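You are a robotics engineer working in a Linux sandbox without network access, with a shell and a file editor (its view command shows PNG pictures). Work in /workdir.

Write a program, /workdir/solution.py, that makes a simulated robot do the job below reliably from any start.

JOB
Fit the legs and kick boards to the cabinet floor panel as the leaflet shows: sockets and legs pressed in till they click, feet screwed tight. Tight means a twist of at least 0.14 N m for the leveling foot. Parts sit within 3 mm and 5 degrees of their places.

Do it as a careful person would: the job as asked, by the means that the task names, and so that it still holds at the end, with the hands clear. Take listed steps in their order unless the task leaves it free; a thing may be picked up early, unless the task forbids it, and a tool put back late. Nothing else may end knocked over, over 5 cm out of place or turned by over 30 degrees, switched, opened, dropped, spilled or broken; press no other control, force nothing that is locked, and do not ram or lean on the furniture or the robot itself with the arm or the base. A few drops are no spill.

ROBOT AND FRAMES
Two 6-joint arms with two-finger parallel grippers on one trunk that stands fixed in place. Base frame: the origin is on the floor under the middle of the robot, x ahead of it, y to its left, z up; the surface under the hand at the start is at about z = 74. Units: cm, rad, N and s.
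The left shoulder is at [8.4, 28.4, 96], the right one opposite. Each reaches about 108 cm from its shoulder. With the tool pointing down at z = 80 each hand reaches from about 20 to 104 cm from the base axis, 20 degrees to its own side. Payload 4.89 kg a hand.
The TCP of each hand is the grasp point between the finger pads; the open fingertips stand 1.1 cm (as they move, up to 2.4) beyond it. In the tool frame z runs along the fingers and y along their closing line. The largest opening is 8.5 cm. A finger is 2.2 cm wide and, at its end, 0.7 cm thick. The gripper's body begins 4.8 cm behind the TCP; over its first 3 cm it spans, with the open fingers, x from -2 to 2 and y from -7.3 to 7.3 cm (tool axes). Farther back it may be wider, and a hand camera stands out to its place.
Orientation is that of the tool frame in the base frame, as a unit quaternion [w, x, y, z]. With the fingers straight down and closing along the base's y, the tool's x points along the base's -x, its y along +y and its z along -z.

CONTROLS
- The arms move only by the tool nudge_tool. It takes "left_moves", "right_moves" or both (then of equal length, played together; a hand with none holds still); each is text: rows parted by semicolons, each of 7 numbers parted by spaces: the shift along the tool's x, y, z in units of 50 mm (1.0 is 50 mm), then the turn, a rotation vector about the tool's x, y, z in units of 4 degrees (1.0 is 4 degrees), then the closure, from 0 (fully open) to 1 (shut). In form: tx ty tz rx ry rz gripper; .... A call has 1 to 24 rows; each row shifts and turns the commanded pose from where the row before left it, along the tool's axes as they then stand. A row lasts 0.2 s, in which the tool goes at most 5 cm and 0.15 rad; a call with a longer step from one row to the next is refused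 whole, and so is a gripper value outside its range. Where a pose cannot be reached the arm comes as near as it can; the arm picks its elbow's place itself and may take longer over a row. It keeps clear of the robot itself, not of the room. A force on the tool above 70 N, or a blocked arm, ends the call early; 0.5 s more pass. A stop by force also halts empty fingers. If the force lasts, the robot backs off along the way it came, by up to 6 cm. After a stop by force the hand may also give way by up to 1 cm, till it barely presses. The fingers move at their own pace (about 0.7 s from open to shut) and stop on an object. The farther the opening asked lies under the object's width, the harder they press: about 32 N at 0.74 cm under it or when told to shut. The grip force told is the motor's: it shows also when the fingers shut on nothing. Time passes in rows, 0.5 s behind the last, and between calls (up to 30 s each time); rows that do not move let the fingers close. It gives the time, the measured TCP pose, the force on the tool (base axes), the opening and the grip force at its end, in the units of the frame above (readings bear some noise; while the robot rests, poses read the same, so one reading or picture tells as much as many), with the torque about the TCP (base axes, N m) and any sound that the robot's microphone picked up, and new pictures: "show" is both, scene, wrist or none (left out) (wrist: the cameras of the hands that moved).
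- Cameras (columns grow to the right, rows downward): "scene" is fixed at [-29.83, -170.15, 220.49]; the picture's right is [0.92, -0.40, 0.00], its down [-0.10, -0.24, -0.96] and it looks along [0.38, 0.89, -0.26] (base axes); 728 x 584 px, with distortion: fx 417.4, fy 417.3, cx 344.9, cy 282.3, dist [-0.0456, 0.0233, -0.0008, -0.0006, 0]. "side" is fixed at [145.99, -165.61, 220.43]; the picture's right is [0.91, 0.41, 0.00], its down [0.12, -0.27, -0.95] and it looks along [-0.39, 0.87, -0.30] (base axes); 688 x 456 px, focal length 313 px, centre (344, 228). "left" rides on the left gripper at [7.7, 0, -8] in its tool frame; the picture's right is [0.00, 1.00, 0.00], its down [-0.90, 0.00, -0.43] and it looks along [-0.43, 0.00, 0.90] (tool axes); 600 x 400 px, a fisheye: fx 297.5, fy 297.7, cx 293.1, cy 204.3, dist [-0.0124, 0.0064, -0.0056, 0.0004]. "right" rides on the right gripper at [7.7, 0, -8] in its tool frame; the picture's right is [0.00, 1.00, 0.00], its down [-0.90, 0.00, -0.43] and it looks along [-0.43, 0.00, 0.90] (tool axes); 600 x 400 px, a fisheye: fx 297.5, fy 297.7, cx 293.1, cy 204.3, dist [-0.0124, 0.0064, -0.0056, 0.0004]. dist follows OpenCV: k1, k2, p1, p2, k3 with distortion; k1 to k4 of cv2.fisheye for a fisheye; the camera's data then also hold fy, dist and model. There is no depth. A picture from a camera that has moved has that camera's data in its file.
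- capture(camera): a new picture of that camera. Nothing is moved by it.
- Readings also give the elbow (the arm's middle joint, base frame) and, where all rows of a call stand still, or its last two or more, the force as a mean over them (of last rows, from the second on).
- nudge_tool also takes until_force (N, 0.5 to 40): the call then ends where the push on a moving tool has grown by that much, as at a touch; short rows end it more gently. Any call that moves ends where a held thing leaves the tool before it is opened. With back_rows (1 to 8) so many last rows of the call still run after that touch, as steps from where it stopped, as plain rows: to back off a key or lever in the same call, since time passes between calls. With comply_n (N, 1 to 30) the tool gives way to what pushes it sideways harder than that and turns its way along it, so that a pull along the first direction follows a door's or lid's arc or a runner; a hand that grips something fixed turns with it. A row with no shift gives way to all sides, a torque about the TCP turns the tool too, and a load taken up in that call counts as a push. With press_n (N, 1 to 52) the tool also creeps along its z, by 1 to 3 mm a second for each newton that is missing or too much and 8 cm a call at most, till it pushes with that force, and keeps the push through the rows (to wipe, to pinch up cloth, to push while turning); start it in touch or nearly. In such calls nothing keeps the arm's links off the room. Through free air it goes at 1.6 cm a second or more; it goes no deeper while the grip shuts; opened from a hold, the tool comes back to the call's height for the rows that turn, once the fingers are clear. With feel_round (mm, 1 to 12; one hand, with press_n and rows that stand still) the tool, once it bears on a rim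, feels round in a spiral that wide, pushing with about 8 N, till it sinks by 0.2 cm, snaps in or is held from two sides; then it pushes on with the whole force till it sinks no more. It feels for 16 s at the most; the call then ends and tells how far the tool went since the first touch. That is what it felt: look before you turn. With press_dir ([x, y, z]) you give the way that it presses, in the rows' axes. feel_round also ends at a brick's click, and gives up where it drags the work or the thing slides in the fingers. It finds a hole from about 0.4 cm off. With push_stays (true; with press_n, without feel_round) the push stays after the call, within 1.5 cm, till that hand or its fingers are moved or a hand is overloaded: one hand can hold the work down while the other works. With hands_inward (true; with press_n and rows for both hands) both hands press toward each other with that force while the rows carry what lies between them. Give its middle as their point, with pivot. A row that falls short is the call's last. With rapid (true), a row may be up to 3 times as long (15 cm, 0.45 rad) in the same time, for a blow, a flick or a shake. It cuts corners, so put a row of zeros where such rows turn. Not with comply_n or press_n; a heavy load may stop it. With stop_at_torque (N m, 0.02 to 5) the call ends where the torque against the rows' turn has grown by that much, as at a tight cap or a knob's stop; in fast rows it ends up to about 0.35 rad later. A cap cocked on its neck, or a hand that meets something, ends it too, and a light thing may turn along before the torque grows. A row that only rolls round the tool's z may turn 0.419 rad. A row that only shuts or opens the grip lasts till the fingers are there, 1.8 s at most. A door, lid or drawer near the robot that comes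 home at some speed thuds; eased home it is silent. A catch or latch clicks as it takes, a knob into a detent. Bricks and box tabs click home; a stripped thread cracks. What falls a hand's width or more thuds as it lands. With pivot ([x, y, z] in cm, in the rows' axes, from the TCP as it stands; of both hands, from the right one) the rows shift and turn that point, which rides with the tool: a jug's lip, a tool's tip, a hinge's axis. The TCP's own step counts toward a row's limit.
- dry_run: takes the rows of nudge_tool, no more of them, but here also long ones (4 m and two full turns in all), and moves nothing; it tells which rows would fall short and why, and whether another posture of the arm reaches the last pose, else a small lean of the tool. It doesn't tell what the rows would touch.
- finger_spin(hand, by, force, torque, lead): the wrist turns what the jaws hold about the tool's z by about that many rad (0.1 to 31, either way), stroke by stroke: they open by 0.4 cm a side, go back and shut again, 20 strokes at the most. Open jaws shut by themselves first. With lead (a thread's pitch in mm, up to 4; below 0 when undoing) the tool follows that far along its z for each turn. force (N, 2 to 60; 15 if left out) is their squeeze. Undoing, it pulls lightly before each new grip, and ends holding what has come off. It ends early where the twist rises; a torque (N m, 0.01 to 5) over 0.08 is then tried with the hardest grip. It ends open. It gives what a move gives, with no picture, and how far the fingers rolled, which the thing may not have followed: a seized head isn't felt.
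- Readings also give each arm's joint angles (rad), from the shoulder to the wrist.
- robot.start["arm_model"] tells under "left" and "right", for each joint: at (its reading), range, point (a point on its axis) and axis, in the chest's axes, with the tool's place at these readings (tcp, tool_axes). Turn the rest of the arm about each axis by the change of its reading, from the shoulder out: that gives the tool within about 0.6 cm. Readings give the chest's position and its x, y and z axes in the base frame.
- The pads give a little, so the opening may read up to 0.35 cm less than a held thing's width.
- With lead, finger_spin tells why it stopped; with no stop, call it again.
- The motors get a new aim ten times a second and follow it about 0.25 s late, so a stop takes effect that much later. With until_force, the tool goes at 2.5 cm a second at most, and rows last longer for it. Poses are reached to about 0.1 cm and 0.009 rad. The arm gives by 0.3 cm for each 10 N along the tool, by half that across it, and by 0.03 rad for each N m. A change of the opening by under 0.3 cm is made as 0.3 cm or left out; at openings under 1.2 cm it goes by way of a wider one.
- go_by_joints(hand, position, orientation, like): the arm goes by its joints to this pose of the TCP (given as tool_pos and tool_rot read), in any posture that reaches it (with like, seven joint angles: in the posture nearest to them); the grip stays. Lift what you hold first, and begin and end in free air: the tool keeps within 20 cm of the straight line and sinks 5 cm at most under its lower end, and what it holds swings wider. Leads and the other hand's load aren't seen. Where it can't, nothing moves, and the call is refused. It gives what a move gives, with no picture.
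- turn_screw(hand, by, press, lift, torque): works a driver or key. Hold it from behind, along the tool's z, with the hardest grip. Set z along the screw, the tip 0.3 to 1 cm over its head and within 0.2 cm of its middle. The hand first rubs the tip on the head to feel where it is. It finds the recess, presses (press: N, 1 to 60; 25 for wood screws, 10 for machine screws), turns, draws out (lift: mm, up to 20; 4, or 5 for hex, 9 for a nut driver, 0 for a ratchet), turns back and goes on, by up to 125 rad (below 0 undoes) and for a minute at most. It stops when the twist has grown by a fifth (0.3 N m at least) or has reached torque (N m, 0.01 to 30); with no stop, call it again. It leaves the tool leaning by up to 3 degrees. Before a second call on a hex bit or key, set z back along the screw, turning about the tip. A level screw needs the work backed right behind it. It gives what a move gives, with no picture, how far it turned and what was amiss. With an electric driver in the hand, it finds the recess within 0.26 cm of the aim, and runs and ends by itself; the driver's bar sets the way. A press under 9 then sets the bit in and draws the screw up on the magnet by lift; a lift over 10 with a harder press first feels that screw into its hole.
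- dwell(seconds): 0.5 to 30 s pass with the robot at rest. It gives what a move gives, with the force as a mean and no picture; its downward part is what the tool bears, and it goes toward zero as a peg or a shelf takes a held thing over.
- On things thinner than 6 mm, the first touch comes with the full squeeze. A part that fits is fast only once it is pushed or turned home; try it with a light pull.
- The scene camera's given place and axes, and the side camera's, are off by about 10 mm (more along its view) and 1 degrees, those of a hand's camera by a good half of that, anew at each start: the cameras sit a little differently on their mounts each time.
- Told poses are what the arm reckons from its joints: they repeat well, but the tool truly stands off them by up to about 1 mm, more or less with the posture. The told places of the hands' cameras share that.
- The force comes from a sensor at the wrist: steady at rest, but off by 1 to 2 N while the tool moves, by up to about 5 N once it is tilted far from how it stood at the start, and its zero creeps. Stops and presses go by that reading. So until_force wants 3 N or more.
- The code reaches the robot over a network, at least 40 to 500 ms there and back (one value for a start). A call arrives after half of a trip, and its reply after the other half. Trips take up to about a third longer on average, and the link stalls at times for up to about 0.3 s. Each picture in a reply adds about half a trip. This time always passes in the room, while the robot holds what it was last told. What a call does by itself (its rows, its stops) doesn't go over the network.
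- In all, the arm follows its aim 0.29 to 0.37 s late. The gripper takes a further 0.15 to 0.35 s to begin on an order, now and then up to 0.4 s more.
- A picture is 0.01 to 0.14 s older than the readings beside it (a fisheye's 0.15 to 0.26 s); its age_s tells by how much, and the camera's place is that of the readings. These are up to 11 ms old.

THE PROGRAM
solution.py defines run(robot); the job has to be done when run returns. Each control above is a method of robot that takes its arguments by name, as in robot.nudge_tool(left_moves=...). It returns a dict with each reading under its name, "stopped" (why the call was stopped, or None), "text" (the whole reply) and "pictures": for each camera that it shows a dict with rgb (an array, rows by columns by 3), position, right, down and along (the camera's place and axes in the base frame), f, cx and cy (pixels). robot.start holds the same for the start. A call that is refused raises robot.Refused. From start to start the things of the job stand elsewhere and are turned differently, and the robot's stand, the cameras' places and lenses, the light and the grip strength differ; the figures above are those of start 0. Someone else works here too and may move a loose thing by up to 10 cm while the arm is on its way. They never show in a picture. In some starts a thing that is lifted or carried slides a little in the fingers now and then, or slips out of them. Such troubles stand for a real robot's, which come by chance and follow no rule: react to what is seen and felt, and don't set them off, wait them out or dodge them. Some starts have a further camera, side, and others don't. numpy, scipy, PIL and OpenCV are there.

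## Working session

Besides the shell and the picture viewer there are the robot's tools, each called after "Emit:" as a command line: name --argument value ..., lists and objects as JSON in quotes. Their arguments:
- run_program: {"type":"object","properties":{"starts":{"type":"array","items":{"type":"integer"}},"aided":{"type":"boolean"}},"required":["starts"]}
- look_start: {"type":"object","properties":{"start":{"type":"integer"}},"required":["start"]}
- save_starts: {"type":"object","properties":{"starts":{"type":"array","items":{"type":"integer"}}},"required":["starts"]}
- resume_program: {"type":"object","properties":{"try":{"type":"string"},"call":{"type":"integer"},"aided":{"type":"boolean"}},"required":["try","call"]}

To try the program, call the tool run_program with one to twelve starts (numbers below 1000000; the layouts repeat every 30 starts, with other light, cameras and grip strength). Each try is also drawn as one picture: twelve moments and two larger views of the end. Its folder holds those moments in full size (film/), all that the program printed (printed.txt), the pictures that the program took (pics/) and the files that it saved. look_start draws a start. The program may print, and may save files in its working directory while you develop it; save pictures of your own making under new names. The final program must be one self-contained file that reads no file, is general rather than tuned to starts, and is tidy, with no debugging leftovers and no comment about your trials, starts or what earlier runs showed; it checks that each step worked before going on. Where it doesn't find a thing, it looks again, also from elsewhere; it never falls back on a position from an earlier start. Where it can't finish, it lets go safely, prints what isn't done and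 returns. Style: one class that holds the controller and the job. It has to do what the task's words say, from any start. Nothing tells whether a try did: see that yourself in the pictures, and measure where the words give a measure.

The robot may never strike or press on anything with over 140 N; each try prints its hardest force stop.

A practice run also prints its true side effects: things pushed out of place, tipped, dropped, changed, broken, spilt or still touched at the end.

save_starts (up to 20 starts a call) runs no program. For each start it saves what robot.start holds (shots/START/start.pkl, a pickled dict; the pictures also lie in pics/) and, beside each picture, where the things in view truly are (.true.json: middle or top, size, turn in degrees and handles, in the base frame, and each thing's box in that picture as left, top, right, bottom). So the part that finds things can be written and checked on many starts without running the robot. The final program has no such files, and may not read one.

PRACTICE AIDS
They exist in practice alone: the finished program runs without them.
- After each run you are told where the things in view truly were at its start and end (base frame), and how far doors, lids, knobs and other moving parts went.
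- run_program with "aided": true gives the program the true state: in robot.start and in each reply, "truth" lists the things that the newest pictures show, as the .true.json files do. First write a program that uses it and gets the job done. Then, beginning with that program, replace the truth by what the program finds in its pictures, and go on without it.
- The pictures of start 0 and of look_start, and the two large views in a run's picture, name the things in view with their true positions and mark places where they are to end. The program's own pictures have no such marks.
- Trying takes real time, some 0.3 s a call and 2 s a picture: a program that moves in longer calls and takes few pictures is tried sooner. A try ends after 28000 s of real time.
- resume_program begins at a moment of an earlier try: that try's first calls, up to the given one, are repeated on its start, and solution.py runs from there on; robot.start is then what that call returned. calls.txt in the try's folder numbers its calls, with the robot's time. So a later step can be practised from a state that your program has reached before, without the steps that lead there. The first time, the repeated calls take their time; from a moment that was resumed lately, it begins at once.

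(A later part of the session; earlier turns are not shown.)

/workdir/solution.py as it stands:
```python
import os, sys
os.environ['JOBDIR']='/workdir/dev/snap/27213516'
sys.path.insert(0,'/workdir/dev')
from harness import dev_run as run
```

```bash
cd /workdir && sed -n 225,350p dev/job/g_job.py
```

```text
        for shape in shapes:
            if counts[shape.name]:
                others = self.solids() + solids_of(distinct(found, counts, 0.52))
                found += search(shape, views, area, self.fixtures(), others, counts[shape.name])
        for thing in distinct(found, counts, 0.3):
            thing.inspected = False
            self.loose.append(thing)

    def inspect(self, thing):
        """Looks closely at a loose part from two sides; forgets it if it is not there."""
        shape, pose = thing.shape, thing.pose
        self.loose = [other for other in self.loose if other is not thing]
        others, lying = self.solids(), 25 < lean(pose[:3, 2]) < 155
        self.loose.append(thing)
        self.opening = 8.5 if self.tool()[2, 3] > 92 else self.opening
        first = heading(pose[:3, 2]) if lying and shape.size < 6 else 120
        views = sum((self.look_at(pose[:3, 3], 14 + shape.size, first + turned, 38, 88)
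                     for turned in ((0, 180) if lying and shape.size < 6 else (0, 120))), [])
        found = search(shape, views, (pose[:2, 3] - 3.5, pose[:2, 3] + 3.5), self.fixtures(), others)
        kept = settle(shape, pose, views, self.fixtures(), others)
        best = max([Record(pose=kept, score=agreement(shape, kept, views, others)), *found], key=lambda fit: fit.score)
        thing.pose, thing.score, thing.inspected = best.pose, best.score, True
        if shape is LEG and bore_evidence(thing, views, others) < 0:
            thing.pose = unspun(LEG, thing.pose @ DOWN)
        if thing.score < 0.45:
            self.loose.pop()

    def survey(self, hand, views=(), twist=0, whole=False):
        """Finds anew the holder on a hand's side and the parts that belong there."""
        self.use(hand)
        holder, *groups = SUPPLIES[hand]
        views = [*views, *self.look_round(SUPPLY_VIEWS, twist)]
        area, middle = self.supply_area(hand), self.panel.pose[:2, 3]
        self.find_fixed(holder, views, (area[0] + 11, area[1] - 11))
        if "leaflet" not in self.fixed:
            self.find_fixed(LEAFLET, views, (middle + (18, -25), middle + (45, 25)))
        names = [shape.name for group in groups for shape in group]
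        self.loose = [thing for thing in self.loose if thing.shape.name not in names]
        if whole:
            area = np.minimum(area[0], middle - 30), np.maximum(area[1], middle + 30)
        for group in groups:
            self.find_parts(group, views, area)

    def confirm_parts(self):
        for thing in list(self.loose):
            if thing.score < 0.5 and not thing.inspected:
                self.use("left" if thing.pose[1, 3] > self.panel.pose[1, 3] else "right")
                self.inspect(thing)

    def look_again(self, shape, twist):
        """Surveys the panel and a shape's side of the table, where things are not as they were."""
        hand = "left" if shape is SOCKET or shape is FOOT else "right"
        self.use(hand)
        views = self.look_round(PANEL_VIEWS, twist)
        self.sight_panel(views, wide=True)
        self.survey(hand, views, twist, whole=True)
        self.confirm_parts()

    def assembly(self):
        """The panel with what is fitted to it, as one shape."""
        parts = [(PANEL, np.eye(4))] + [(spot.shape, spot.part) for spot in self.spots if spot.done]
        whole = Record(**vars(PANEL))
        whole.solids = [solid for shape, pose in parts for solid in posed(shape.solids, pose)]
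        order = np.random.default_rng(0).permutation(sum(len(shape.points) for shape, _ in parts))
        whole.points = np.concatenate([place(pose, shape.points) for shape, pose in parts])[order]
        whole.along, whole.normal = (np.concatenate([getattr(shape, name) @ pose[:3, :3].T for shape, pose in parts])[order]
                                     for name in ("along", "normal"))
        return whole

    def held_solids(self):
        return posed(self.held.shape.solids, self.tool() @ self.held.pose) if self.held else []

    def sight_panel(self, views, wide=False):
        """Brings the panel's pose up to date; tells whether it was seen."""
        whole, others = self.assembly(), solids_of(self.loose) + self.held_solids()
        starts = [self.panel.pose]
        if wide:
            middle = self.panel.pose[:2, 3]
            starts += [thing.pose for thing in search(PANEL, views, (middle - 12, middle + 12))[:2]
                       if apart(thing.pose, self.panel.pose)[1] < 60]
        poses = [hunt(whole, start, views, [0.3, 0.3, 0.1, 0.15, 0.15, 1.2], others) for start in starts]
        score, pose = max(((outline_fit(whole, pose, views, others), pose) for pose in poses), key=lambda fit: fit[0])
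        if score > 0.4:
            self.panel.pose = pose
        return score > 0.4

    def sight_held(self, view):
        """Measures how the part lies in the fingers."""
        held, tool = self.held, self.tool()
        spread = [0.3, 0.08, 0.3, 1.0, 4.0, 0.6]
        pose = hunt(held.shape, tool @ held.pose, [view], spread, axes=tool[:3, :3])
        held.pose = inverse(tool) @ pose
        if outline_fit(held.shape, pose, [view]) < 0.35:
            raise RuntimeError(f"the {held.shape.name} lies badly in the fingers")

    def sight_part(self, spot, views):
        """Measures a part at its place; tells its height above the seat, or None if it is not there."""
        shape, others = spot.shape, self.solids(spot)
        goal = self.panel.pose @ spot.pose
        poses = [refine(shape, raised(goal, height), views, [0.15, 0.15, 0.4, 1.5, 1.5, 1], others)
                 for height in np.arange(0, spot.entry, 0.6)]
        score, pose = max(((agreement(shape, pose, views, others), pose) for pose in poses), key=lambda fit: fit[0])
        spot.part = inverse(self.panel.pose) @ pose if score > 0.4 else None
        return (pose - goal)[2, 3] if score > 0.4 else None

    # Taking and leaving parts

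    def best_plan(self, things, target, limit=25.0):
        best = None
        for margin in (2.0, 1.0):
            for hand, thing in product((self.hand, OTHER_HAND[self.hand]), things):
                extra = (hand != self.hand) * 0.6 + (2 - margin)
                now = self.tool() if hand == self.hand else PARKED[hand]
                plan = plan_transfer(hand, now, thing, target, self.scene(hand, thing), margin, limit - extra)
                if plan:
                    best, limit = plan, plan.cost + extra
            if limit < 5:
                break
        return best

    def choose(self, spot):
        """The best way to bring a loose part to the spot, or else to a better position for that."""
        shape, goal = spot.shape, raised(self.panel.pose @ spot.pose, spot.release)
        things = sorted((thing for thing in self.loose if thing.shape is shape), key=lambda thing: lean(thing.pose[:3, 2]))
        direct = self.best_plan(things, Record(poses=goal[None], costs=np.zeros(1), final=True,
                                               rise=spot.entry - spot.release + 2.5))
```

```bash
cd /workdir && cat dev/job/a_geometry.py dev/job/b_solids.py
```

```text
"""Fits sockets, legs, kick boards, corner connector and feet to a cabinet floor panel.

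The hand cameras are calibrated on the panel's holes. Every part is then found by matching the
edges of a small solid model in several pictures. Grasps and paths are chosen with the arms'
kinematics and the same solids, and each step is checked by sight, sound or feel.
Lengths are in cm, poses are 4 x 4 matrices in the robot's base frame.
"""
from itertools import product
from types import SimpleNamespace as Record

import cv2
import numpy as np
from scipy.optimize import least_squares
from scipy.spatial.transform import Rotation

X, Y, Z = np.eye(3)
SIDE = {"left": 1, "right": -1}


# ---------------------------------------------------------------------------------- poses

def unit(v):
    return v / (np.linalg.norm(v, axis=-1, keepdims=True) + 1e-12)


def frame(position=(0, 0, 0), rotation=np.eye(3)):
    """A pose, or a stack of poses, from positions and rotation matrices."""
    position, rotation = np.asarray(position, float), np.asarray(rotation, float)
    pose = np.zeros(np.broadcast_shapes(position.shape[:-1], rotation.shape[:-2]) + (4, 4))
    pose[..., :3, :3], pose[..., :3, 3], pose[..., 3, 3] = rotation, position, 1
    return pose


def shift(x, y, z):
    return frame(np.stack(np.broadcast_arrays(x, y, z), -1))


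def turn(axis, degrees):
    vectors = np.radians(degrees)[..., None] * np.asarray(axis, float)
    matrices = Rotation.from_rotvec(vectors.reshape(-1, 3)).as_matrix()
    return frame(rotation=matrices.reshape(vectors.shape + (3,)))


def inverse(pose):
    back = np.swapaxes(pose[..., :3, :3], -1, -2)
    return frame(-(back @ pose[..., :3, 3:])[..., 0], back)


def place(pose, points):
    """Points given in a pose's axes, in the outer axes."""
    return points @ np.swapaxes(pose[..., :3, :3], -1, -2) + pose[..., None, :3, 3]


def moved(pose, offset):
    """The pose shifted along the outer axes."""
    return frame(pose[..., :3, 3] + offset, pose[..., :3, :3])


def varied(pose, change):
    """The pose shifted by change[:3] and turned about its origin by change[3:] (outer axes)."""
    spin = Rotation.from_rotvec(change[..., 3:].reshape(-1, 3)).as_matrix()
    spin = spin.reshape(change.shape[:-1] + (3, 3))
    return frame(pose[..., :3, 3] + change[..., :3], spin @ pose[..., :3, :3])


def difference(start, end):
    """The change that varied() needs to bring start to end."""
    spin = Rotation.from_matrix(end[:3, :3] @ start[:3, :3].T).as_rotvec()
    return np.r_[end[:3, 3] - start[:3, 3], spin]


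def apart(a, b):
    """Distance in cm and angle in degrees between two poses."""
    change = difference(a, b)
    return np.linalg.norm(change[:3]), np.degrees(np.linalg.norm(change[3:]))


def between(start, end, step, angle=7.5):
    """Poses along the straight way from start (left out) to end."""
    length, degrees = apart(start, end)
    count = int(max(1, np.ceil(length / step), np.ceil(degrees / angle)))
    return varied(start, np.arange(1, count + 1)[:, None] / count * difference(start, end))


def raised(pose, height):
    return moved(pose, np.multiply.outer(height, Z))


def heading(vector):
    return np.degrees(np.arctan2(vector[..., 1], vector[..., 0]))


def lean(vector):
    """Degrees between a unit vector and straight up."""
    return np.degrees(np.arccos(np.clip(vector[..., 2], -1, 1)))


DOWN = turn(Y, 180.0)


# ----------------------------------------------------------------------------------- arms

PAN_AXIS = np.array([6.0, 42.0, 96.0])
UPPER_ARM, FOREARM, WRIST_ASIDE, WRIST_LINK, HAND_LENGTH = 42.5, 39.2, 13.4, 10.0, 24.2


def solve_arm(hand, tool):
    """Wrist angles (elbow up), the joints' least slack in rad, and centres of balls on the arm."""
    mirror = np.array([1, SIDE[hand], 1])
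    x, z = tool[..., :3, 0] * mirror, tool[..., :3, 2] * mirror
    wrist = tool[..., :3, 3] * mirror - PAN_AXIS - HAND_LENGTH * z
    radius = np.maximum(np.hypot(wrist[..., 0], wrist[..., 1]), 20)
    pan = np.arctan2(wrist[..., 1], wrist[..., 0]) + np.arcsin(WRIST_ASIDE / radius)
    out = np.stack([np.cos(pan), np.sin(pan), 0 * pan], -1)
    aside = np.cross(Z, out)
    link = unit(np.cross(z, aside))
    knuckle = wrist - WRIST_LINK * link
    ahead, height = (knuckle * out).sum(-1), knuckle[..., 2]
    bend = (ahead ** 2 + height ** 2 - UPPER_ARM ** 2 - FOREARM ** 2) / (2 * UPPER_ARM * FOREARM)
    elbow = np.arccos(np.clip(bend, -1, 1))
    lift = np.arctan2(ahead, height) - np.arctan2(FOREARM * np.sin(elbow),
                                                  UPPER_ARM + FOREARM * np.cos(elbow))
    pitch = np.pi / 2 - np.arctan2((link * out).sum(-1), link[..., 2])
    pitch = (pitch + np.pi) % (2 * np.pi) - np.pi
    swing = np.arccos(np.clip(-(z * aside).sum(-1), -1, 1))
    roll = np.arctan2((x * np.cross(z, link)).sum(-1), -(x * link).sum(-1))
    slack = np.min([elbow - 0.24, 2.45 - elbow, 1.15 - np.abs(swing - np.pi / 2),
                    2.95 - np.abs(roll), pitch + 1.1, 1.65 - pitch, radius / 30 - 1], 0)
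    forearm_end = knuckle + 12.7 * aside
    along = np.sin(lift + elbow)[..., None] * out + np.cos(lift + elbow)[..., None] * Z
    balls = np.stack([wrist + 3 * z, wrist - 2 * z, wrist - 5 * link, knuckle, knuckle - 2 * link,
                      knuckle + 6 * aside, forearm_end, forearm_end - 8 * along,
                      forearm_end - 16 * along], -2)
    return Record(angles=np.stack([pan, pitch, swing, roll], -1), slack=slack,
                  balls=(balls + PAN_AXIS) * mirror)


def wrist_rotation(hand, angles):
    """The tool's rotation for the pan, pitch, swing and roll that solve_arm gives."""
    pan, pitch, swing, roll = np.degrees(np.moveaxis(angles, -1, 0))
    pose = turn(Z, pan) @ turn(Y, -pitch) @ turn(X, swing - 90) @ turn(Z, roll) @ DOWN
    mirror = np.diag([1.0, SIDE[hand], 1.0])
    return mirror @ pose[..., :3, :3] @ mirror


def fingertip(gap):
    """How far the fingertips stand beyond the TCP at this opening."""
    return 2.4 - 1.3 * (gap / 8.5) ** 2.5


def hand_balls(gap):
    """Balls (x, y, z, radius in the tool's axes) that cover the hand at this opening."""
    y, tip = gap / 2, fingertip(gap)
    hinge = np.array([np.interp(gap, [0, 4.2, 8.5], values)
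                      for values in ([5.6, 6.2, 6.3], [-6.2, -7.4, -8.7])])
    half = [(x, y + 0.35, tip - z, 0.35) for x in (-0.78, 0, 0.78) for z in (0.33, 1, 1.8, 2.6, 3.4)]
    half += [(x, y + 0.95, tip - z, 0.45) for x in (-0.6, 0.6) for z in (1.15, 2.1, 3.1, 4.1)]
    for x in (-0.75, 0.75):
        half += [(x, *(np.array([y + 2.3, tip - 5.0]) * (1 - t) + hinge * t), 0.9)
                 for t in (0, 0.33, 0.66, 1)]
        half += [(x * 1.6, y + 0.8, tip - 5.1, 0.8), (x * 1.6, y / 2 + 1.2, -5.0, 0.8)]
        half += [(x, 1.2, -6.1, 1.35), (x, 2.8, -8.0, 1.4)]
    whole = [(0, 0, z, 3.9) for z in (-11.8, -14.5, -17.5)]
    whole += [(8.1, 0, -9.9, 2.1), (5.3, 0, -11.5, 1.3), (-4.3, 0, -9.3, 1.9), (-4.3, 0, -11, 1.9)]
    return np.array(half + [(x, -y, z, r) for x, y, z, r in half] + whole)


# --------------------------------------------------------------------------------- solids

def box(x, y, z):
    low, high = np.array([x, y, z], float).T
    return Record(pose=frame((low + high) / 2), half=(high - low) / 2, round=False, bore=0)


def rod(radius, z, bore=0, at=(0, 0)):
    return Record(pose=shift(*at, np.mean(z)), half=np.array([radius, radius, np.ptp(z) / 2]),
                  round=True, bore=bore)


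def posed(solids, pose):
    return [Record(**{**vars(solid), "pose": pose @ solid.pose}) for solid in solids]


def local(solid, points):
    return (points - solid.pose[:3, 3]) @ solid.pose[:3, :3]


def clearance(solids, points):
    """Signed distance from each point to the nearest solid."""
    nearest = np.full(points.shape[:-1], 99.0)
    for solid in solids:
        p = local(solid, points)
        over = np.abs(p) - solid.half
        if solid.round:
            radius = np.hypot(p[..., 0], p[..., 1])
            side = np.maximum(radius - solid.half[0], (solid.bore or -99) - radius)
            over = np.stack([side, over[..., 2]], -1)
        distance = np.linalg.norm(np.maximum(over, 0), axis=-1) + np.minimum(over.max(-1), 0)
        nearest = np.minimum(nearest, distance)
    return nearest


def hidden(solids, points, eyes, shrink=0.03):
    """Whether a solid lies between each point and the eye."""
    blocked = np.zeros(np.broadcast_shapes(points.shape, eyes.shape)[:-1], bool)
    for solid in solids:
        p = local(solid, points)
        ray = local(solid, eyes) - p + 1e-9
        half = solid.half - shrink
        if half.min() <= 0:
            continue
        middle, width = -p / ray, np.abs(half / ray)
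        enter, leave = np.maximum((middle - width).max(-1), 0), np.minimum((middle + width).min(-1), 1)
        if solid.round:
            speed = (ray[..., :2] ** 2).sum(-1)
            middle = -(p[..., :2] * ray[..., :2]).sum(-1) / speed
            miss = (p[..., :2] ** 2).sum(-1) - middle ** 2 * speed
            outer, inner = (np.sqrt(np.maximum(radius ** 2 - miss, 0) / speed)
                            for radius in (half[0], solid.bore and solid.bore + shrink))
            enter, leave = np.maximum(enter, middle - outer), np.minimum(leave, middle + outer)
            leave = np.where((enter >= middle - inner) & (leave <= middle + inner), -1, leave)
        blocked |= enter < leave
    return blocked


def edge_samples(solids, step):
    """Points on convex edges and on round walls: place, direction, and the wall's normal."""
    rows = []
    for solid in solids:
        def spread(axis):
            count = int(np.ceil(2 * solid.half[axis] ** 0.6 / step))
            return ((np.arange(count) + 0.5) / count * 2 - 1) * solid.half[axis]

        found = []
        if solid.round:
            for radius in filter(None, (solid.half[0], solid.bore)):
                for out in turn(Z, np.linspace(0, 360, max(12, int(6.3 * radius / step)), False))[:, :3, 0]:
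                    found += [(radius * out + z * Z, np.cross(Z, out), 0 * Z)
                              for z in (-solid.half[2], solid.half[2])]
            for out in turn(Z, np.arange(0, 360, 7.5))[:, :3, 0]:
                found += [(solid.half[0] * out + z * Z, Z, out) for z in spread(2)]
        else:
            for axis, a, b in product(range(3), (-1, 1), (-1, 1)):
                along = np.eye(3)[axis]
                corner = np.roll([0, a, b], axis) * solid.half
                found += [(corner + t * along, along, 0 * Z) for t in spread(axis)]
        found = np.array(found) @ solid.pose[:3, :3].T
        found[:, 0] += solid.pose[:3, 3]
        rows.append(found)
    points, along, normal = np.random.default_rng(0).permutation(np.concatenate(rows)).swapaxes(0, 1)
    first = unit(np.cross(along, [0.31, 0.57, 0.76]))
    angles = np.linspace(0.1, 0.1 + 2 * np.pi, 16, False)[:, None, None]
    ring = points + 0.008 * (np.cos(angles) * first + np.sin(angles) * np.cross(along, first))
    filled = (clearance(solids, ring) < 0).mean(0)
    keep = filled < np.where(normal.any(-1), 0.6, 0.35)
    return points[keep], along[keep], normal[keep]


def in_sight(shape, eyes):
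    """Which of a shape's edge samples show from each eye (given in the shape's axes)."""
    facing = (unit(eyes[:, None] - shape.points) * shape.normal).sum(-1)
    seen = np.abs(facing) < 0.066
    eye, sample = np.nonzero(seen)
    seen[eye, sample] = ~hidden(shape.solids, shape.points[sample], eyes[eye])
    return seen


def thinned(points, cell):
    """Indices of the first point in each cell."""
    return np.sort(np.unique(np.floor(points / cell), axis=0, return_index=True)[1])
```

```bash
cd /workdir && cat dev/job/d_vision.py dev/job/e_search.py
```

```text
# ------------------------------------------------------------------------------- pictures

BINS = 8
LEVEL, CANNY = 40, 22


def project(view, points):
    """Pixels of points in a fisheye view."""
    q = ((points - view.camera[:3, 3]) @ view.camera[:3, :3]).astype(np.float32)
    radius = np.sqrt(q[..., 0] ** 2 + q[..., 1] ** 2) + 1e-6
    angle = np.minimum(np.arctan2(radius, q[..., 2]), 1.5)
    square, k = angle * angle, view.lens
    scale = angle * (1 + square * (k[0] + square * (k[1] + square * (k[2] + square * k[3])))) / radius
    return q[..., :2] * scale[..., None] * view.focal + view.centre


def pixel_index(view, pixels):
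    """Flat indices of pixels; those outside land on the picture's border."""
    rows, columns = view.usable.shape
    return (np.clip(pixels[..., 1] + 0.5, 0, rows - 1).astype(np.int32) * columns
            + np.clip(pixels[..., 0] + 0.5, 0, columns - 1).astype(np.int32))


def make_view(picture, tool, gap, correction, wood):
    """A hand camera's picture with its usable area and the distances to edges, by direction."""
    axes = np.column_stack([picture[name] for name in ("right", "down", "along")])
    told = frame(picture["position"], Rotation.from_matrix(axes).as_matrix())
    view = Record(shot=(picture, tool, gap), told=told, camera=told @ correction,
                  lens=np.float32(picture["dist"]), focal=np.float32([picture["f"], picture["fy"]]),
                  centre=np.float32([picture["cx"], picture["cy"]]),
                  image=cv2.GaussianBlur(np.float32(picture["rgb"]), (0, 0), 0.7))
    rows, columns = view.image.shape[:2]
    usable = np.zeros((rows, columns), np.uint8)
    cv2.circle(usable, (int(picture["cx"]), int(picture["cy"])), int(1.06 * picture["f"]), 1, -1)
    balls = hand_balls(gap)
    centres = place(tool, balls[:, :3])
    ranges = np.linalg.norm(centres - view.camera[:3, 3], axis=1)
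    for pixel, radius, distance in zip(project(view, centres), balls[:, 3], ranges):
        if radius < 1.5 < distance / 3:
            cv2.circle(usable, tuple(map(int, pixel)), int((radius + 0.2) * picture["f"] / distance), 0, -1)
    usable[:3], usable[-3:], usable[:, :3], usable[:, -3:] = 0, 0, 0, 0
    view.usable = usable > 0
    tone = np.log((view.image + 4) / np.float32(wood + 4)).reshape(-1, 3)
    view.tone = np.c_[tone[:, 1], tone[:, 0] - tone[:, 1], tone[:, 2] - tone[:, 1]]
    view.level = cv2.GaussianBlur(view.image.max(2), (0, 0), 3) + LEVEL
    smooth = cv2.GaussianBlur(view.image, (0, 0), 0.8)
    dx, dy = (cv2.Sobel(smooth, -1, *order) / view.level[..., None] * 125 for order in ((1, 0), (0, 1)))
    strongest = (dx * dx + dy * dy).argmax(2)[..., None]
    dx, dy = (np.take_along_axis(d, strongest, 2)[..., 0] for d in (dx, dy))
    edges = cv2.Canny(dx.astype(np.int16), dy.astype(np.int16), CANNY, 2 * CANNY, L2gradient=True) > 0
    direction = np.arctan2(dx, -dy) / np.pi * BINS
    view.edges = np.stack([
        cv2.distanceTransform(np.uint8(~(edges & (np.abs((direction - i + BINS / 2) % BINS - BINS / 2) < 0.9))),
                              cv2.DIST_L2, 3) for i in range(BINS)]).reshape(BINS, -1)
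    return view


def edge_distance(view, points, along):
    """Pixels from each model point to the nearest edge that runs the same way; and if it shows."""
    pixels = project(view, points)
    step = project(view, points + 0.1 * along) - pixels
    direction = np.rint(np.arctan2(step[..., 1], step[..., 0]) * (BINS / np.pi)).astype(np.int32) % BINS
    index = pixel_index(view, pixels)
    return view.edges[direction, index], view.usable.flat[index]


def outline(view, shape, pose, others=()):
    """Edge samples of a posed shape that a view shows, their directions, and the share in view."""
    eye = view.camera[:3, 3]
    seen = in_sight(shape, place(inverse(pose), eye[None]))[0]
    points, along = place(pose, shape.points[seen]), shape.along[seen] @ pose[:3, :3].T
    pixels = project(view, points)
    apart_enough = thinned(pixels, max(3, 110 / np.linalg.norm(pose[:3, 3] - eye)))
    points, along, pixels = points[apart_enough], along[apart_enough], pixels[apart_enough]
    keep = view.usable.flat[pixel_index(view, pixels)] & (np.abs((unit(points - eye) * along).sum(-1)) < 0.97)
    keep[keep] = ~hidden(others, points[keep], eye, shrink=0.1)
    return points[keep], along[keep], keep.mean() if keep.any() else 0


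def match_edges(view, points, along, reach):
    """For each model point, the edge found across it within reach: pixel, normal and weight."""
    pixels = project(view, points)
    tangent = unit(project(view, points + 0.1 * along) - pixels)
    normal = tangent[:, ::-1] * np.float32([-1, 1])
    offsets = np.arange(-2 * reach - 2, 2 * reach + 2.1, 0.5, dtype=np.float32)
    lines = pixels[:, None] + offsets[:, None] * normal[:, None]
    profile = sum(cv2.remap(view.image, np.float32(lines + side * tangent[:, None]), None, cv2.INTER_LINEAR)
                  for side in (-1.2, 0, 1.2)) / 3
    slope = np.linalg.norm(profile[:, 4:] - profile[:, :-4], axis=2)
    slope /= view.level.flat[pixel_index(view, pixels)][:, None]
    before, here, after = slope[:, :-2], slope[:, 1:-1], slope[:, 2:]
    offsets = offsets[3:-3]
    merit = (here >= before) * (here > after) * np.minimum(here, 0.5) * np.exp(-0.5 * (offsets / reach) ** 2)
    best = np.arange(len(points)), merit.argmax(1)
    between_samples = 0.25 * (before - after)[best] / ((before + after - 2 * here)[best] - 1e-6)
    found = pixels + (offsets[best[1]] + np.clip(between_samples, -0.25, 0.25))[:, None] * normal
    weight = np.clip((here[best] - 0.05) / 0.15, 0, 1) * (merit[best] > 0)
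    return found, normal, weight * view.usable.flat[pixel_index(view, found)]


def refine(shape, pose, views, spread, others=(), reaches=(4, 3, 2, 1.5, 1.2, 1.2), axes=np.eye(3)):
    """Least-squares fit of a pose to the edges in views.

    spread gives how far the pose may be off along and about the three axes (cm, degrees).
    """
    start, basis = pose, np.kron(np.eye(2), axes)
    prior = basis @ np.diag(np.r_[spread[:3], np.radians(spread[3:])] ** -2.0) @ basis.T
    for reach in reaches:
        system, target = prior.copy(), prior @ difference(pose, start)
        for view in views:
            points, along, _ = outline(view, shape, pose, others)
            if len(points) < 6:
                continue
            found, normal, weight = match_edges(view, points, along, reach)
            pixels = project(view, points)
            miss = ((found - pixels) * normal).sum(1)
            slopes = np.stack([((project(view, points + 0.02 * axis) - pixels) * normal).sum(1) / 0.02
                               for axis in np.eye(3)], 1)
            jacobian = np.c_[slopes, np.cross(points - pose[:3, 3], slopes)]
            weight = weight / (1 + (miss / (0.6 * reach)) ** 2) ** 2 * min(1, 60 / len(points))
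            system += jacobian.T * weight @ jacobian
            target += jacobian.T @ (weight * miss)
        pose = varied(pose, np.linalg.solve(system, target))
    return pose


def hunt(shape, pose, views, spread, others=(), axes=np.eye(3)):
    """Like refine, but first tries many poses within the spread, in case the thing has shifted."""
    outlines = [(view, *outline(view, shape, pose, others)[:2]) for view in views]
    outlines = [(view, place(inverse(pose), points[:120]), along[:120] @ pose[:3, :3])
                for view, points, along in outlines if len(points) > 5]

    def rate(poses, slack):
        scores = np.zeros(len(poses))
        for view, points, along in outlines:
            miss, usable = edge_distance(view, place(poses, points), along @ poses[:, :3, :3].swapaxes(1, 2))
            scores += (usable / (1 + (miss / slack) ** 2)).sum(1)
        return scores

    random, poses = np.random.default_rng(0), pose[None]
    for scale, slack in ((1, 4), (0.35, 2.5), (0.12, 1.5)):
        changes = random.normal(size=(len(poses), 600 // len(poses), 6)) * scale
        changes = changes * np.r_[spread[:3], np.radians(spread[3:])] @ np.kron(np.eye(2), axes).T
        tried = varied(poses[:, None], changes).reshape(-1, 4, 4)
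        poses = tried[np.argsort(-rate(tried, slack))[:10]]
    near = refine(shape, pose, views, spread, others, axes=axes)
    far = refine(shape, poses[0], views, spread, others, (2, 1.5, 1.2, 1.2), axes)
    scores = rate(np.array([near, far]), 1.5)
    return far if scores[1] > 1.08 * scores[0] else near


def find_hole(view, point):
    """The pixel of the dark round hole near a point of the panel's top, or None."""
    cell, half = 0.04, 3.0
    across = np.arange(-half, half, cell)
    grid = point + np.stack([*np.meshgrid(across, across), np.zeros((len(across),) * 2)], -1)
    patch = cv2.remap(view.image[..., 0], np.float32(project(view, grid)), None, cv2.INTER_LINEAR)
    _, _, stats, centres = cv2.connectedComponentsWithStats(np.uint8(patch < 0.55 * np.median(patch)))
    holes = [centre for (_, _, width, height, area), centre in zip(stats[1:], centres[1:])
             if 0.8 < area * cell ** 2 < 2.5 and abs(width - height) < 8 and area > 0.7 * width * height]
    if len(holes) != 1 or np.linalg.norm(view.camera[:3, 3] - point) > 48:
        return None
    pixel = project(view, point + [*(holes[0] * cell - half), 0])
    return pixel if view.usable.flat[pixel_index(view, pixel)] else None


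def calibrate(views, panel):
    """A camera's offset on its mount and the panel's pose, from the holes; None if they are too few."""
    sightings = [(view, number, find_hole(view, point))
                 for view in views for number, point in enumerate(place(panel, HOLES))]
    sightings = [sighting for sighting in sightings if sighting[2] is not None]
    if len(sightings) < 8:
        return None

    def poses(change):
        return varied(np.eye(4), change[:6]), varied(panel, np.r_[change[6:9], 0, 0, change[9]])

    def misses(change):
        correction, pose = poses(change)
        holes = place(pose, HOLES)
        pixels = [project(Record(**{**vars(view), "camera": view.told @ correction}), holes[number]) - pixel
                  for view, number, pixel in sightings]
        return np.r_[np.concatenate(pixels), (pose[2, 3] - PANEL.rests[0][2, 3] - TABLE) / 0.1]

    def slopes(change):
        return np.stack([misses(change + step) - misses(change - step) for step in np.eye(10) / 2000], 1) * 1000

    fit = least_squares(misses, np.zeros(10), slopes, loss="soft_l1", f_scale=0.5)
    return poses(fit.x) if np.percentile(np.abs(fit.fun), 85) < 0.5 else None


def wood_colour(views, panel):
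    points = place(panel, PANEL.paints[0][1])
    indices = [pixel_index(view, project(view, points)) for view in views]
    return np.median(np.concatenate([view.image.reshape(-1, 3)[index[view.usable.flat[index]]]
                                     for view, index in zip(views, indices)]), 0)


# --------------------------------------------------------------------------------- search

def view_weight(view, shape, centres, others):
    """How much a view counts for things at these places: less from afar, little if covered."""
    eye = view.camera[:3, 3]
    distance = np.linalg.norm(centres - eye, axis=-1)
    weight = np.clip(1.6 - distance / (35 + shape.size), 0, 1)
    if shape.size < 6:
        weight = weight * (distance < 50) * ~hidden(others, centres + Z * 0.5, eye, shrink=0.1)
    return weight, distance


def colour_fit(shape, poses, views, weights, spots=None):
    """How well each pose's colours agree with the views, from 0 to 1."""
    fit = 1
    for (low, high), points in shape.paints[:spots]:
        points, total, count = place(poses, points[:spots]), 0, 0.15
        for view, (weight, _) in zip(views, weights):
            index = pixel_index(view, project(view, points))
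            tone = view.tone[index]
            excess = (tone - np.clip(tone, np.float32(low), np.float32(high))) / np.float32([0.3, 0.04, 0.1])
            usable = view.usable.flat[index]
            total = total + weight * (usable * np.exp(-(excess ** 2).sum(-1))).mean(-1)
            count = count + weight * usable.mean(-1)
        fit = fit * total / count
    return fit


def edge_fit(shape, poses, views, weights, count, slack):
    """The share of each pose's outline that lies within about slack (cm) of an edge."""
    total, seen = np.zeros(len(poses)), np.full(len(poses), 0.3)
    for view, (weight, distance) in zip(views, weights):
        for chunk in np.array_split(np.flatnonzero(weight), 1 + len(poses) * count // 60000):
            some = poses[chunk]
            eyes = ((view.camera[:3, 3] - some[:, :3, 3])[:, None] @ some[:, :3, :3])[:, 0]
            samples = shape.sights[(np.rint(5 * unit(eyes)).astype(int) + 5) @ (121, 11, 1), :count]
            miss, usable = edge_distance(view, place(some, shape.points[samples]),
                                         shape.along[samples] @ some[:, :3, :3].swapaxes(1, 2))
            tolerance = np.maximum(1.5, slack * view.focal[0] / distance[chunk])[:, None]
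            total[chunk] += weight[chunk] * (usable / (1 + (miss / tolerance) ** 2) ** 2).mean(1)
            seen[chunk] += weight[chunk] * usable.mean(1)
    return total / seen


def outline_fit(shape, pose, views, others=()):
    """The share of a pose's visible outline that lies on edges in the views."""
    total, seen = 0, 0.1
    for view in views:
        points, along, share = outline(view, shape, pose, others)
        if len(points) > 5:
            share *= view_weight(view, shape, pose[None, :3, 3], others)[0][0]
            total += share * (1 / (1 + (edge_distance(view, points, along)[0] / 2) ** 2) ** 2).mean()
            seen += share
    return total / seen


def agreement(shape, pose, views, others=()):
    """How well a pose agrees with the views in outline and colour, from 0 to 1."""
    weights = [view_weight(view, shape, pose[None, :3, 3], others) for view in views]
    return outline_fit(shape, pose, views, others) * min(1, 0.3 + colour_fit(shape, pose[None], views, weights)[0])


def ground(fixtures, points):
    """The height of the table, or of the flat thing on it, under each point."""
    height = np.full(points.shape[:-1], TABLE)
    for thing in fixtures:
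        slab = posed(thing.shape.solids[:1], thing.pose)[0]
        inside = (np.abs(local(slab, points)) < slab.half)[..., :2].all(-1)
        height[inside] = TABLE + 2 * slab.half[2]
    return height


def unspun(shape, pose):
    """A round thing's pose, turned about its own axis till its y axis is level."""
    if not shape.round:
        return pose
    return frame(pose[:3, 3]) @ turn(Z, heading(pose[:3, 2])) @ turn(Y, lean(pose[:3, 2]))


def settle(shape, pose, views, fixtures, others):
    """Fits a pose to the views; where it is nearly at rest on the ground, fits it so."""
    pose = unspun(shape, refine(shape, pose, views, [0.5, 0.5, 0.4, 6, 6, 8], others, (3, 2, 1.5, 1.5)))
    floor = ground(fixtures, pose[None, :3, 3])[0]
    for rest in shape.rests:
        level = np.cross(pose[:3, :3] @ rest[2, :3], Z)
        rise = floor + rest[2, 3] - pose[2, 3]
        if pose[2, :3] @ rest[2, :3] > 0.95 and abs(rise) < 0.7:
            resting = refine(shape, varied(pose, np.r_[0, 0, rise, level]), views,
                             [0.5, 0.5, 0.04, 0.2, 0.2, 8], others, (2, 1.5, 1.2))
            if agreement(shape, resting, views, others) > 0.94 * agreement(shape, pose, views, others):
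                return unspun(shape, resting)
    return pose


def best_spread(poses, scores, count, cell, each):
    """The best poses, with no more than so many in any cell of the table."""
    order = np.argsort(-scores)[:40 * count]
    taken, chosen = {}, []
    for index, key in zip(order, map(tuple, np.floor(poses[order, :2, 3] / cell))):
        taken[key] = taken.get(key, 0) + 1
        if taken[key] <= each and scores[index] > 0:
            chosen.append(index)
    return poses[chosen[:count]]


def search(shape, views, area, fixtures=(), others=(), wanted=1):
    """Likely poses of a shape within an area (low and high corner), best first, with scores."""
    def rate(poses, count, slack):
        weights = [view_weight(view, shape, poses[:, :3, 3], others) for view in views]
        sunk = -clearance(others, place(poses, shape.body[:24])).min(1)
        return (edge_fit(shape, poses, views, weights, count, slack) * np.clip(1.3 + slack - sunk, 0, 1)
                * np.minimum(1, 0.3 + colour_fit(shape, poses, views, weights)))

    step = np.clip(shape.size / 5, 0.7, 1.4)
    places = np.mgrid[area[0][0]:area[1][0]:step, area[0][1]:area[1][1]:step, 0:1].reshape(3, -1).T
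    places[:, 2] = ground(fixtures, places)
    pool = []
    for rest in shape.rests:
        upright = shape.round and abs(rest[2, 2]) > 0.99
        turned = turn(Z, np.linspace(0, 360, 1 if upright else int(5 * shape.size / step), False)) @ rest
        centres = places + rest[2, 3] * Z
        weights = [view_weight(view, shape, centres, others) for view in views]
        likely = ((colour_fit(shape, frame(centres, rest[:3, :3]), views, weights, 1) > 0.3)
                  & (clearance(others, centres + 0.7 * Z) > 0.3))
        poses = moved(turned[None], places[likely, None]).reshape(-1, 4, 4)
        weights = [[np.repeat(value[likely], len(turned)) for value in pair] for pair in weights]
        scores = edge_fit(shape, poses, views, weights, 14, 0.9 * step)
        if shape.size > 6:
            scores *= colour_fit(shape, poses, views, weights)
        poses = poses[np.argsort(-scores)[:2500]]
        pool.append(best_spread(poses, rate(poses, 48, 0.7 * step), 25 + 10 * wanted, 3, 5))
    poses, random = np.concatenate(pool), np.random.default_rng(0)
    free = 1 if fixtures else 0
    for scale in (0.5, 0.35, 0.25, 0.15, 0.1):
        changes = (random.normal(size=(len(poses), 20, 6)) * scale * step
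                   * [1, 1, 0.7 * free, free / shape.size, free / shape.size, 1.3 / shape.size])
        changes[:, 0] = 0
        tried = varied(poses[:, None], changes)
        scores = rate(tried.reshape(-1, 4, 4), 48, 1.2 * scale * step).reshape(-1, 20)
        poses = best_spread(tried[np.arange(len(poses)), scores.argmax(1)], scores.max(1),
                            max(6 + 5 * wanted, int(0.6 * len(poses))), 3, 8)
    found = []
    for pose in best_spread(poses, rate(poses, 64, 0.1), 3 + 4 * wanted, 3, 3):
        pose = settle(shape, pose, views, fixtures, others)
        found.append(Record(shape=shape, pose=pose, score=agreement(shape, pose, views, others)))
    return sorted(found, key=lambda thing: -thing.score)


def solids_of(things):
    return [solid for thing in things for solid in posed(thing.shape.solids, thing.pose)]


def distinct(found, counts, least):
    """The best finds that do not stand in each other, up to so many of each shape."""
    kept = []
    for thing in sorted(found, key=lambda thing: -thing.score):
        room = clearance(solids_of(kept), place(thing.pose, thing.shape.points[:200]))
        if (thing.score > least and (room < 0.05).mean() < 0.15
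                and sum(other.shape is thing.shape for other in kept) < counts[thing.shape.name]):
            kept.append(thing)
    return kept


def bore_evidence(leg, views, others):
    """Above zero if the views show the dark bore at the pose's top end, below if at its bottom."""
    rim = 1.25 * turn(Z, np.arange(0, 360, 45.0))[:, :3, 0]
    evidence = 0
    for view, end in product(views, (1, -1)):
        points = place(leg.pose, np.r_[0.2 * rim, rim] + end * 4.25 * Z)
        eye, index = view.camera[:3, 3], pixel_index(view, project(view, points))
        facing = end * unit(eye - points[0]) @ leg.pose[:3, 2]
        if facing > 0.3 and view.usable.flat[index].all() and hidden(others, points, eye, 0.1).sum() < 3:
            shade = np.median(view.tone[index[8:], 0]) - np.median(view.tone[index[:8], 0])
            sharpness = facing * 25 / np.linalg.norm(eye - points[0])
            evidence += end * sharpness ** 2 * np.clip((shade - 0.3) / 0.3, -1, 1)
    return evidence
```

```bash
cd /workdir && cat dev/harness.py dev/hooks.py dev/build.py
```

```text
"""dev harness: runs the job pieces with logging. Everything is recorded for offline replay."""
import os
os.environ['OMP_NUM_THREADS']='1'; os.environ['OPENBLAS_NUM_THREADS']='1'
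import glob, pickle, sys, time, traceback, gzip
_src=os.environ.get('JOBDIR','/workdir/dev/job')
for _f in sorted(glob.glob(_src+'/[a-z]_*.py')): exec(compile(open(_f).read(),os.path.basename(_f),'exec'))
cv2.setNumThreads(1)
np.set_printoptions(precision=2,suppress=True,linewidth=200)
SHAPES={k.name:k for k in (PANEL,TRAY,RACK,LEAFLET,SOCKET,LEG,FOOT,FRONT_BOARD,SIDE_BOARD,CONNECTOR)}
class Proxy:
    def __init__(s,robot): s.r=robot; s.start=robot.start; s.Refused=robot.Refused; s.n=0; s.f=open('calls.pkl','wb'); s.truth={}; pickle.dump(('start',{},{k:v for k,v in robot.start.items() if k!='pictures'}),s.f)
    def __getattr__(s,name):
        def call(**kw):
            r=getattr(s.r,name)(**kw); s.n+=1; pickle.dump((name,kw,r),s.f); s.f.flush()
            if r.get('truth'): s.seen=r['truth']
            return r
        return call
class Replay:
    class Refused(Exception): pass
    def __init__(s,d):
        s.f=open(d+'/calls.pkl','rb'); s.start=pickle.load(s.f)[2]; s.n=0; s.seen=[]
    def __getattr__(s,name):
        def call(**kw):
            try: n,k,r=pickle.load(s.f)
            except EOFError: raise SystemExit('end of record')
            s.n+=1
            if n!=name: raise SystemExit(f'diverged at {s.n}: {name} vs {n}')
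            if r.get('truth'): s.seen=r['truth']
            return r
        return call
def pstr(p): return f'{p[:3,3]} tilt {lean(p[:3,2]):.1f} az {heading(p[:3,2] if lean(p[:3,2])>8 else p[:3,0]):.1f}'
class Pk(pickle.Pickler):
    def persistent_id(s,o): return o.name if type(o) is Record and getattr(o,'name',None) in SHAPES and o is SHAPES[o.name] else None
class Upk(pickle.Unpickler):
    def persistent_load(s,n): return SHAPES[n]
def load_state(path,robot=None):
    a=Assembler.__new__(Assembler); a.__dict__.update(Upk(open(path,'rb')).load()); a.robot=robot; return a
exec(open('/workdir/dev/hooks.py').read())
# logging subclass
LOG=open('log.txt','w',buffering=1) if os.path.basename(os.getcwd()).count('_start') else sys.stdout
def log(a,*w): print(f'[{a.robot.n:4d} {a.readings["clock"]:6.1f} {time.process_time():5.0f}]',*w,file=LOG)
def overlay(view,items,name,others=()):
    if LOG is sys.stdout: return
    im=cv2.resize((255*(view.shot[0]['rgb']/255.)**.7).astype('uint8'),None,fx=1.5,fy=1.5,interpolation=cv2.INTER_CUBIC)
    for k,(shape,pose) in enumerate(items):
        p=outline(view,shape,pose,others)[0]
        for u in (project(view,p)+.5)*1.5-.5: cv2.circle(im,(int(u[0]*16),int(u[1]*16)),14,[(255,0,0),(0,255,0),(0,255,255),(255,0,255)][k%4],-1,cv2.LINE_AA,4)
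    os.makedirs('ov',exist_ok=True); cv2.imwrite(f'ov/{name}.jpg',im[::-1,::-1,::-1])
_agreement=agreement; _outline_fit=outline_fit; SCORES=[]
def outline_fit(*a,**k):
    r=_outline_fit(*a,**k); SCORES.append(r); return r
def agreement(*a,**k):
    r=_agreement(*a,**k); SCORES[-1]=r; return r
def near_truth(a,shape,pose):
    key={'panel':'panel','front board':'front','side board':'side','connector':'connector','leg':'cabinet leg','socket':'socket','foot':'foot'}.get(shape.name)
    T=[t for t in a.robot.__dict__.get('seen',[]) if key and key in t['name']]
    if not T: return ''
    c=place(pose,np.array([{'front board':[0,2.62,0],'side board':[0,2.62,0],'connector':[.6,.6,0]}.get(shape.name,[0,0,0.])]))[0]
    t=min(T,key=lambda t:np.linalg.norm(c-t['centre'])); return f"| truth d {c-t['centre']} yaw {t['yaw']} tilt {t['tilt']}"
class Dev(Assembler):
    def state(s,tag=''): log(s,tag,s.hand[0],'p',s.tool()[:3,3],'F',s.reading('contact_force'),'T',s.reading('wrist_torque'),'gap',s.reading('finger_gap'),(s.readings['stopped'] or '')[:90])
    def follow(s,poses,settle=2,**stops):
        before=s.sounds
        try: r=super().follow(poses,settle,**stops)
        except RuntimeError: s.state('  LOST'); raise
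        if s.sounds!=before: log(s,'  sound',s.sounds[len(before):])
        if getattr(s,'verbose',0) or not r: s.state('  row'+(' STOP' if not r else '')+f' err {np.array(apart(s.tool(),poses[-1]))}')
        return r
    def look(s): s.lastview=super().look(); return s.lastview
    def find_panel(s): super().find_panel(); log(s,'panel',pstr(s.panel.pose),round(s.panel.score,2),near_truth(s,PANEL,s.panel.pose))
    def calibrate_camera(s):
        r=super().calibrate_camera(); c=s.cameras[s.hand]; d=difference(np.eye(4),c.correction); log(s,'cal',s.hand,len(r),d[:3],np.degrees(d[3:]),c.wood,pstr(s.panel.pose)); return r
    def survey(s,*a,**k):
        super().survey(*a,**k); log(s,'survey',a[0],' '.join(f'{n}:{t.score:.2f}' for n,t in s.fixed.items()))
        for t in s.loose:
            if (t.shape.name in('socket','foot'))==(a[0]=='left'): log(s,'     ',t.shape.name,pstr(t.pose),round(t.score,2))
    def inspect(s,t):
        p=t.pose; super().inspect(t); log(s,'inspect',t.shape.name,pstr(t.pose),round(t.score,2),'moved',np.array(apart(p,t.pose)),near_truth(s,t.shape,t.pose)); overlay(s.lastview,[(t.shape,t.pose)],f'{s.robot.n:04d}_inspect')
    def choose(s,spot):
        t=time.process_time(); p=super().choose(spot)
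        if p:
            g=inverse(p.thing.pose)@p.pick
            log(s,'plan',p.hand,p.thing.shape.name,pstr(p.thing.pose),f'cost {p.cost:.1f} final {p.final} open {p.opening:.1f} lean {lean(-p.pick[:3,2]):.0f}->{lean(-(p.goal@g)[:3,2]):.0f} cam {place(g,CAMERA[None])[0]} tcp {g[:3,3]} goal {p.goal[:3,3]} ({time.process_time()-t:.1f}s)')
        return p
    def take(s,plan):
        p=plan.thing.pose; n=len(SCORES); s.lastview=None
        try: r=super().take(plan); return r
        finally:
            if s.lastview: log(s,'take',pstr(plan.thing.pose),'moved',np.array(apart(p,plan.thing.pose)),'score',np.array(SCORES[n:]),'gap',s.reading('finger_gap'),s.reading('grasp_force'),'F',s.reading('contact_force'),near_truth(s,plan.thing.shape,plan.thing.pose)); overlay(s.lastview,[(plan.thing.shape,plan.thing.pose)],f'{s.robot.n:04d}_take')
    def sight_held(s,view):
        p=s.held.pose
        try: super().sight_held(view)
        finally: d=difference(p,s.held.pose); log(s,'  held d',d[:3],np.degrees(d[3:]),f'score {SCORES[-1]:.2f}',near_truth(s,s.held.shape,s.tool()@s.held.pose))
    def sight_panel(s,views,wide=False):
        p=s.panel.pose; r=super().sight_panel(views,wide); d=difference(p,s.panel.pose); log(s,'  panel d',d[:3],np.degrees(d[3:]),f'score {SCORES[-1]:.2f}',near_truth(s,PANEL,s.panel.pose))
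        if views: overlay(views[-1],[(s.assembly(),s.panel.pose)]+([(s.held.shape,s.tool()@s.held.pose)] if s.held else []),f'{s.robot.n:04d}_aim')
        return r
    def sight_part(s,spot,views):
        n=len(SCORES); r=super().sight_part(spot,views); log(s,'  part',spot.shape.name,r,np.array(SCORES[n:]),'' if r is None else pstr(inverse(spot.pose)@spot.part)); return r
    def boards_offset(s,*a): r=super().boards_offset(*a); log(s,'  boards offset',r); return r
    def enter(s,spot,goal):
        s.verbose=1; r=super().enter(spot,goal); log(s,'enter',r,f'{s.height_above(goal)-spot.entry:.2f}'); return r
    def insert(s,spot,goal):
        r=super().insert(spot,goal); log(s,'touch at',f'{s.height_above(r):.2f}'); return r
    def aim_by_sight(s,*a): s.verbose=0; return super().aim_by_sight(*a)
    def screw_in(s,*a): s.verbose=1; r=super().screw_in(*a); log(s,'screwed',r); return r
    def push_home(s,*a): s.verbose=1; return super().push_home(*a)
    def let_go(s): s.verbose=0; super().let_go()
    def save(s,name):
        if LOG is not sys.stdout: Pk(open(f'st_{s.robot.n:04d}_{name}.pkl','wb')).dump({k:v for k,v in s.__dict__.items() if k not in('robot','lastview')})
    def fit(s,spot):
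        log(s,'=====',spot.shape.name,spot.pose[:2,3]); s.verbose=0; s.save(spot.shape.name.replace(' ',''))
        try: super().fit(spot)
        except RuntimeError as e: log(s,'TROUBLE',e); raise
def dev_run(robot):
    a=Dev(Proxy(robot))
    try: a.do_job(); log(a,'DONE',[s.done for s in a.spots].count(True))
    except Exception: log(a,traceback.format_exc()); print(traceback.format_exc()[-600:])
import sys,glob,shutil,os,time
if sys.argv[1:]==['dev']:
    d='/workdir/dev/snap/'+time.strftime('%d%H%M%S'); shutil.copytree('/workdir/dev/job',d)
    open('/workdir/solution.py','w').write(f"import os, sys\nos.environ['JOBDIR']={d!r}\nsys.path.insert(0,'/workdir/dev')\nfrom harness import dev_run as run\n")
else:
    open('/workdir/solution.py','w').write(''.join(open(f).read() for f in sorted(glob.glob('/workdir/dev/job/[a-z]_*.py'))))
```

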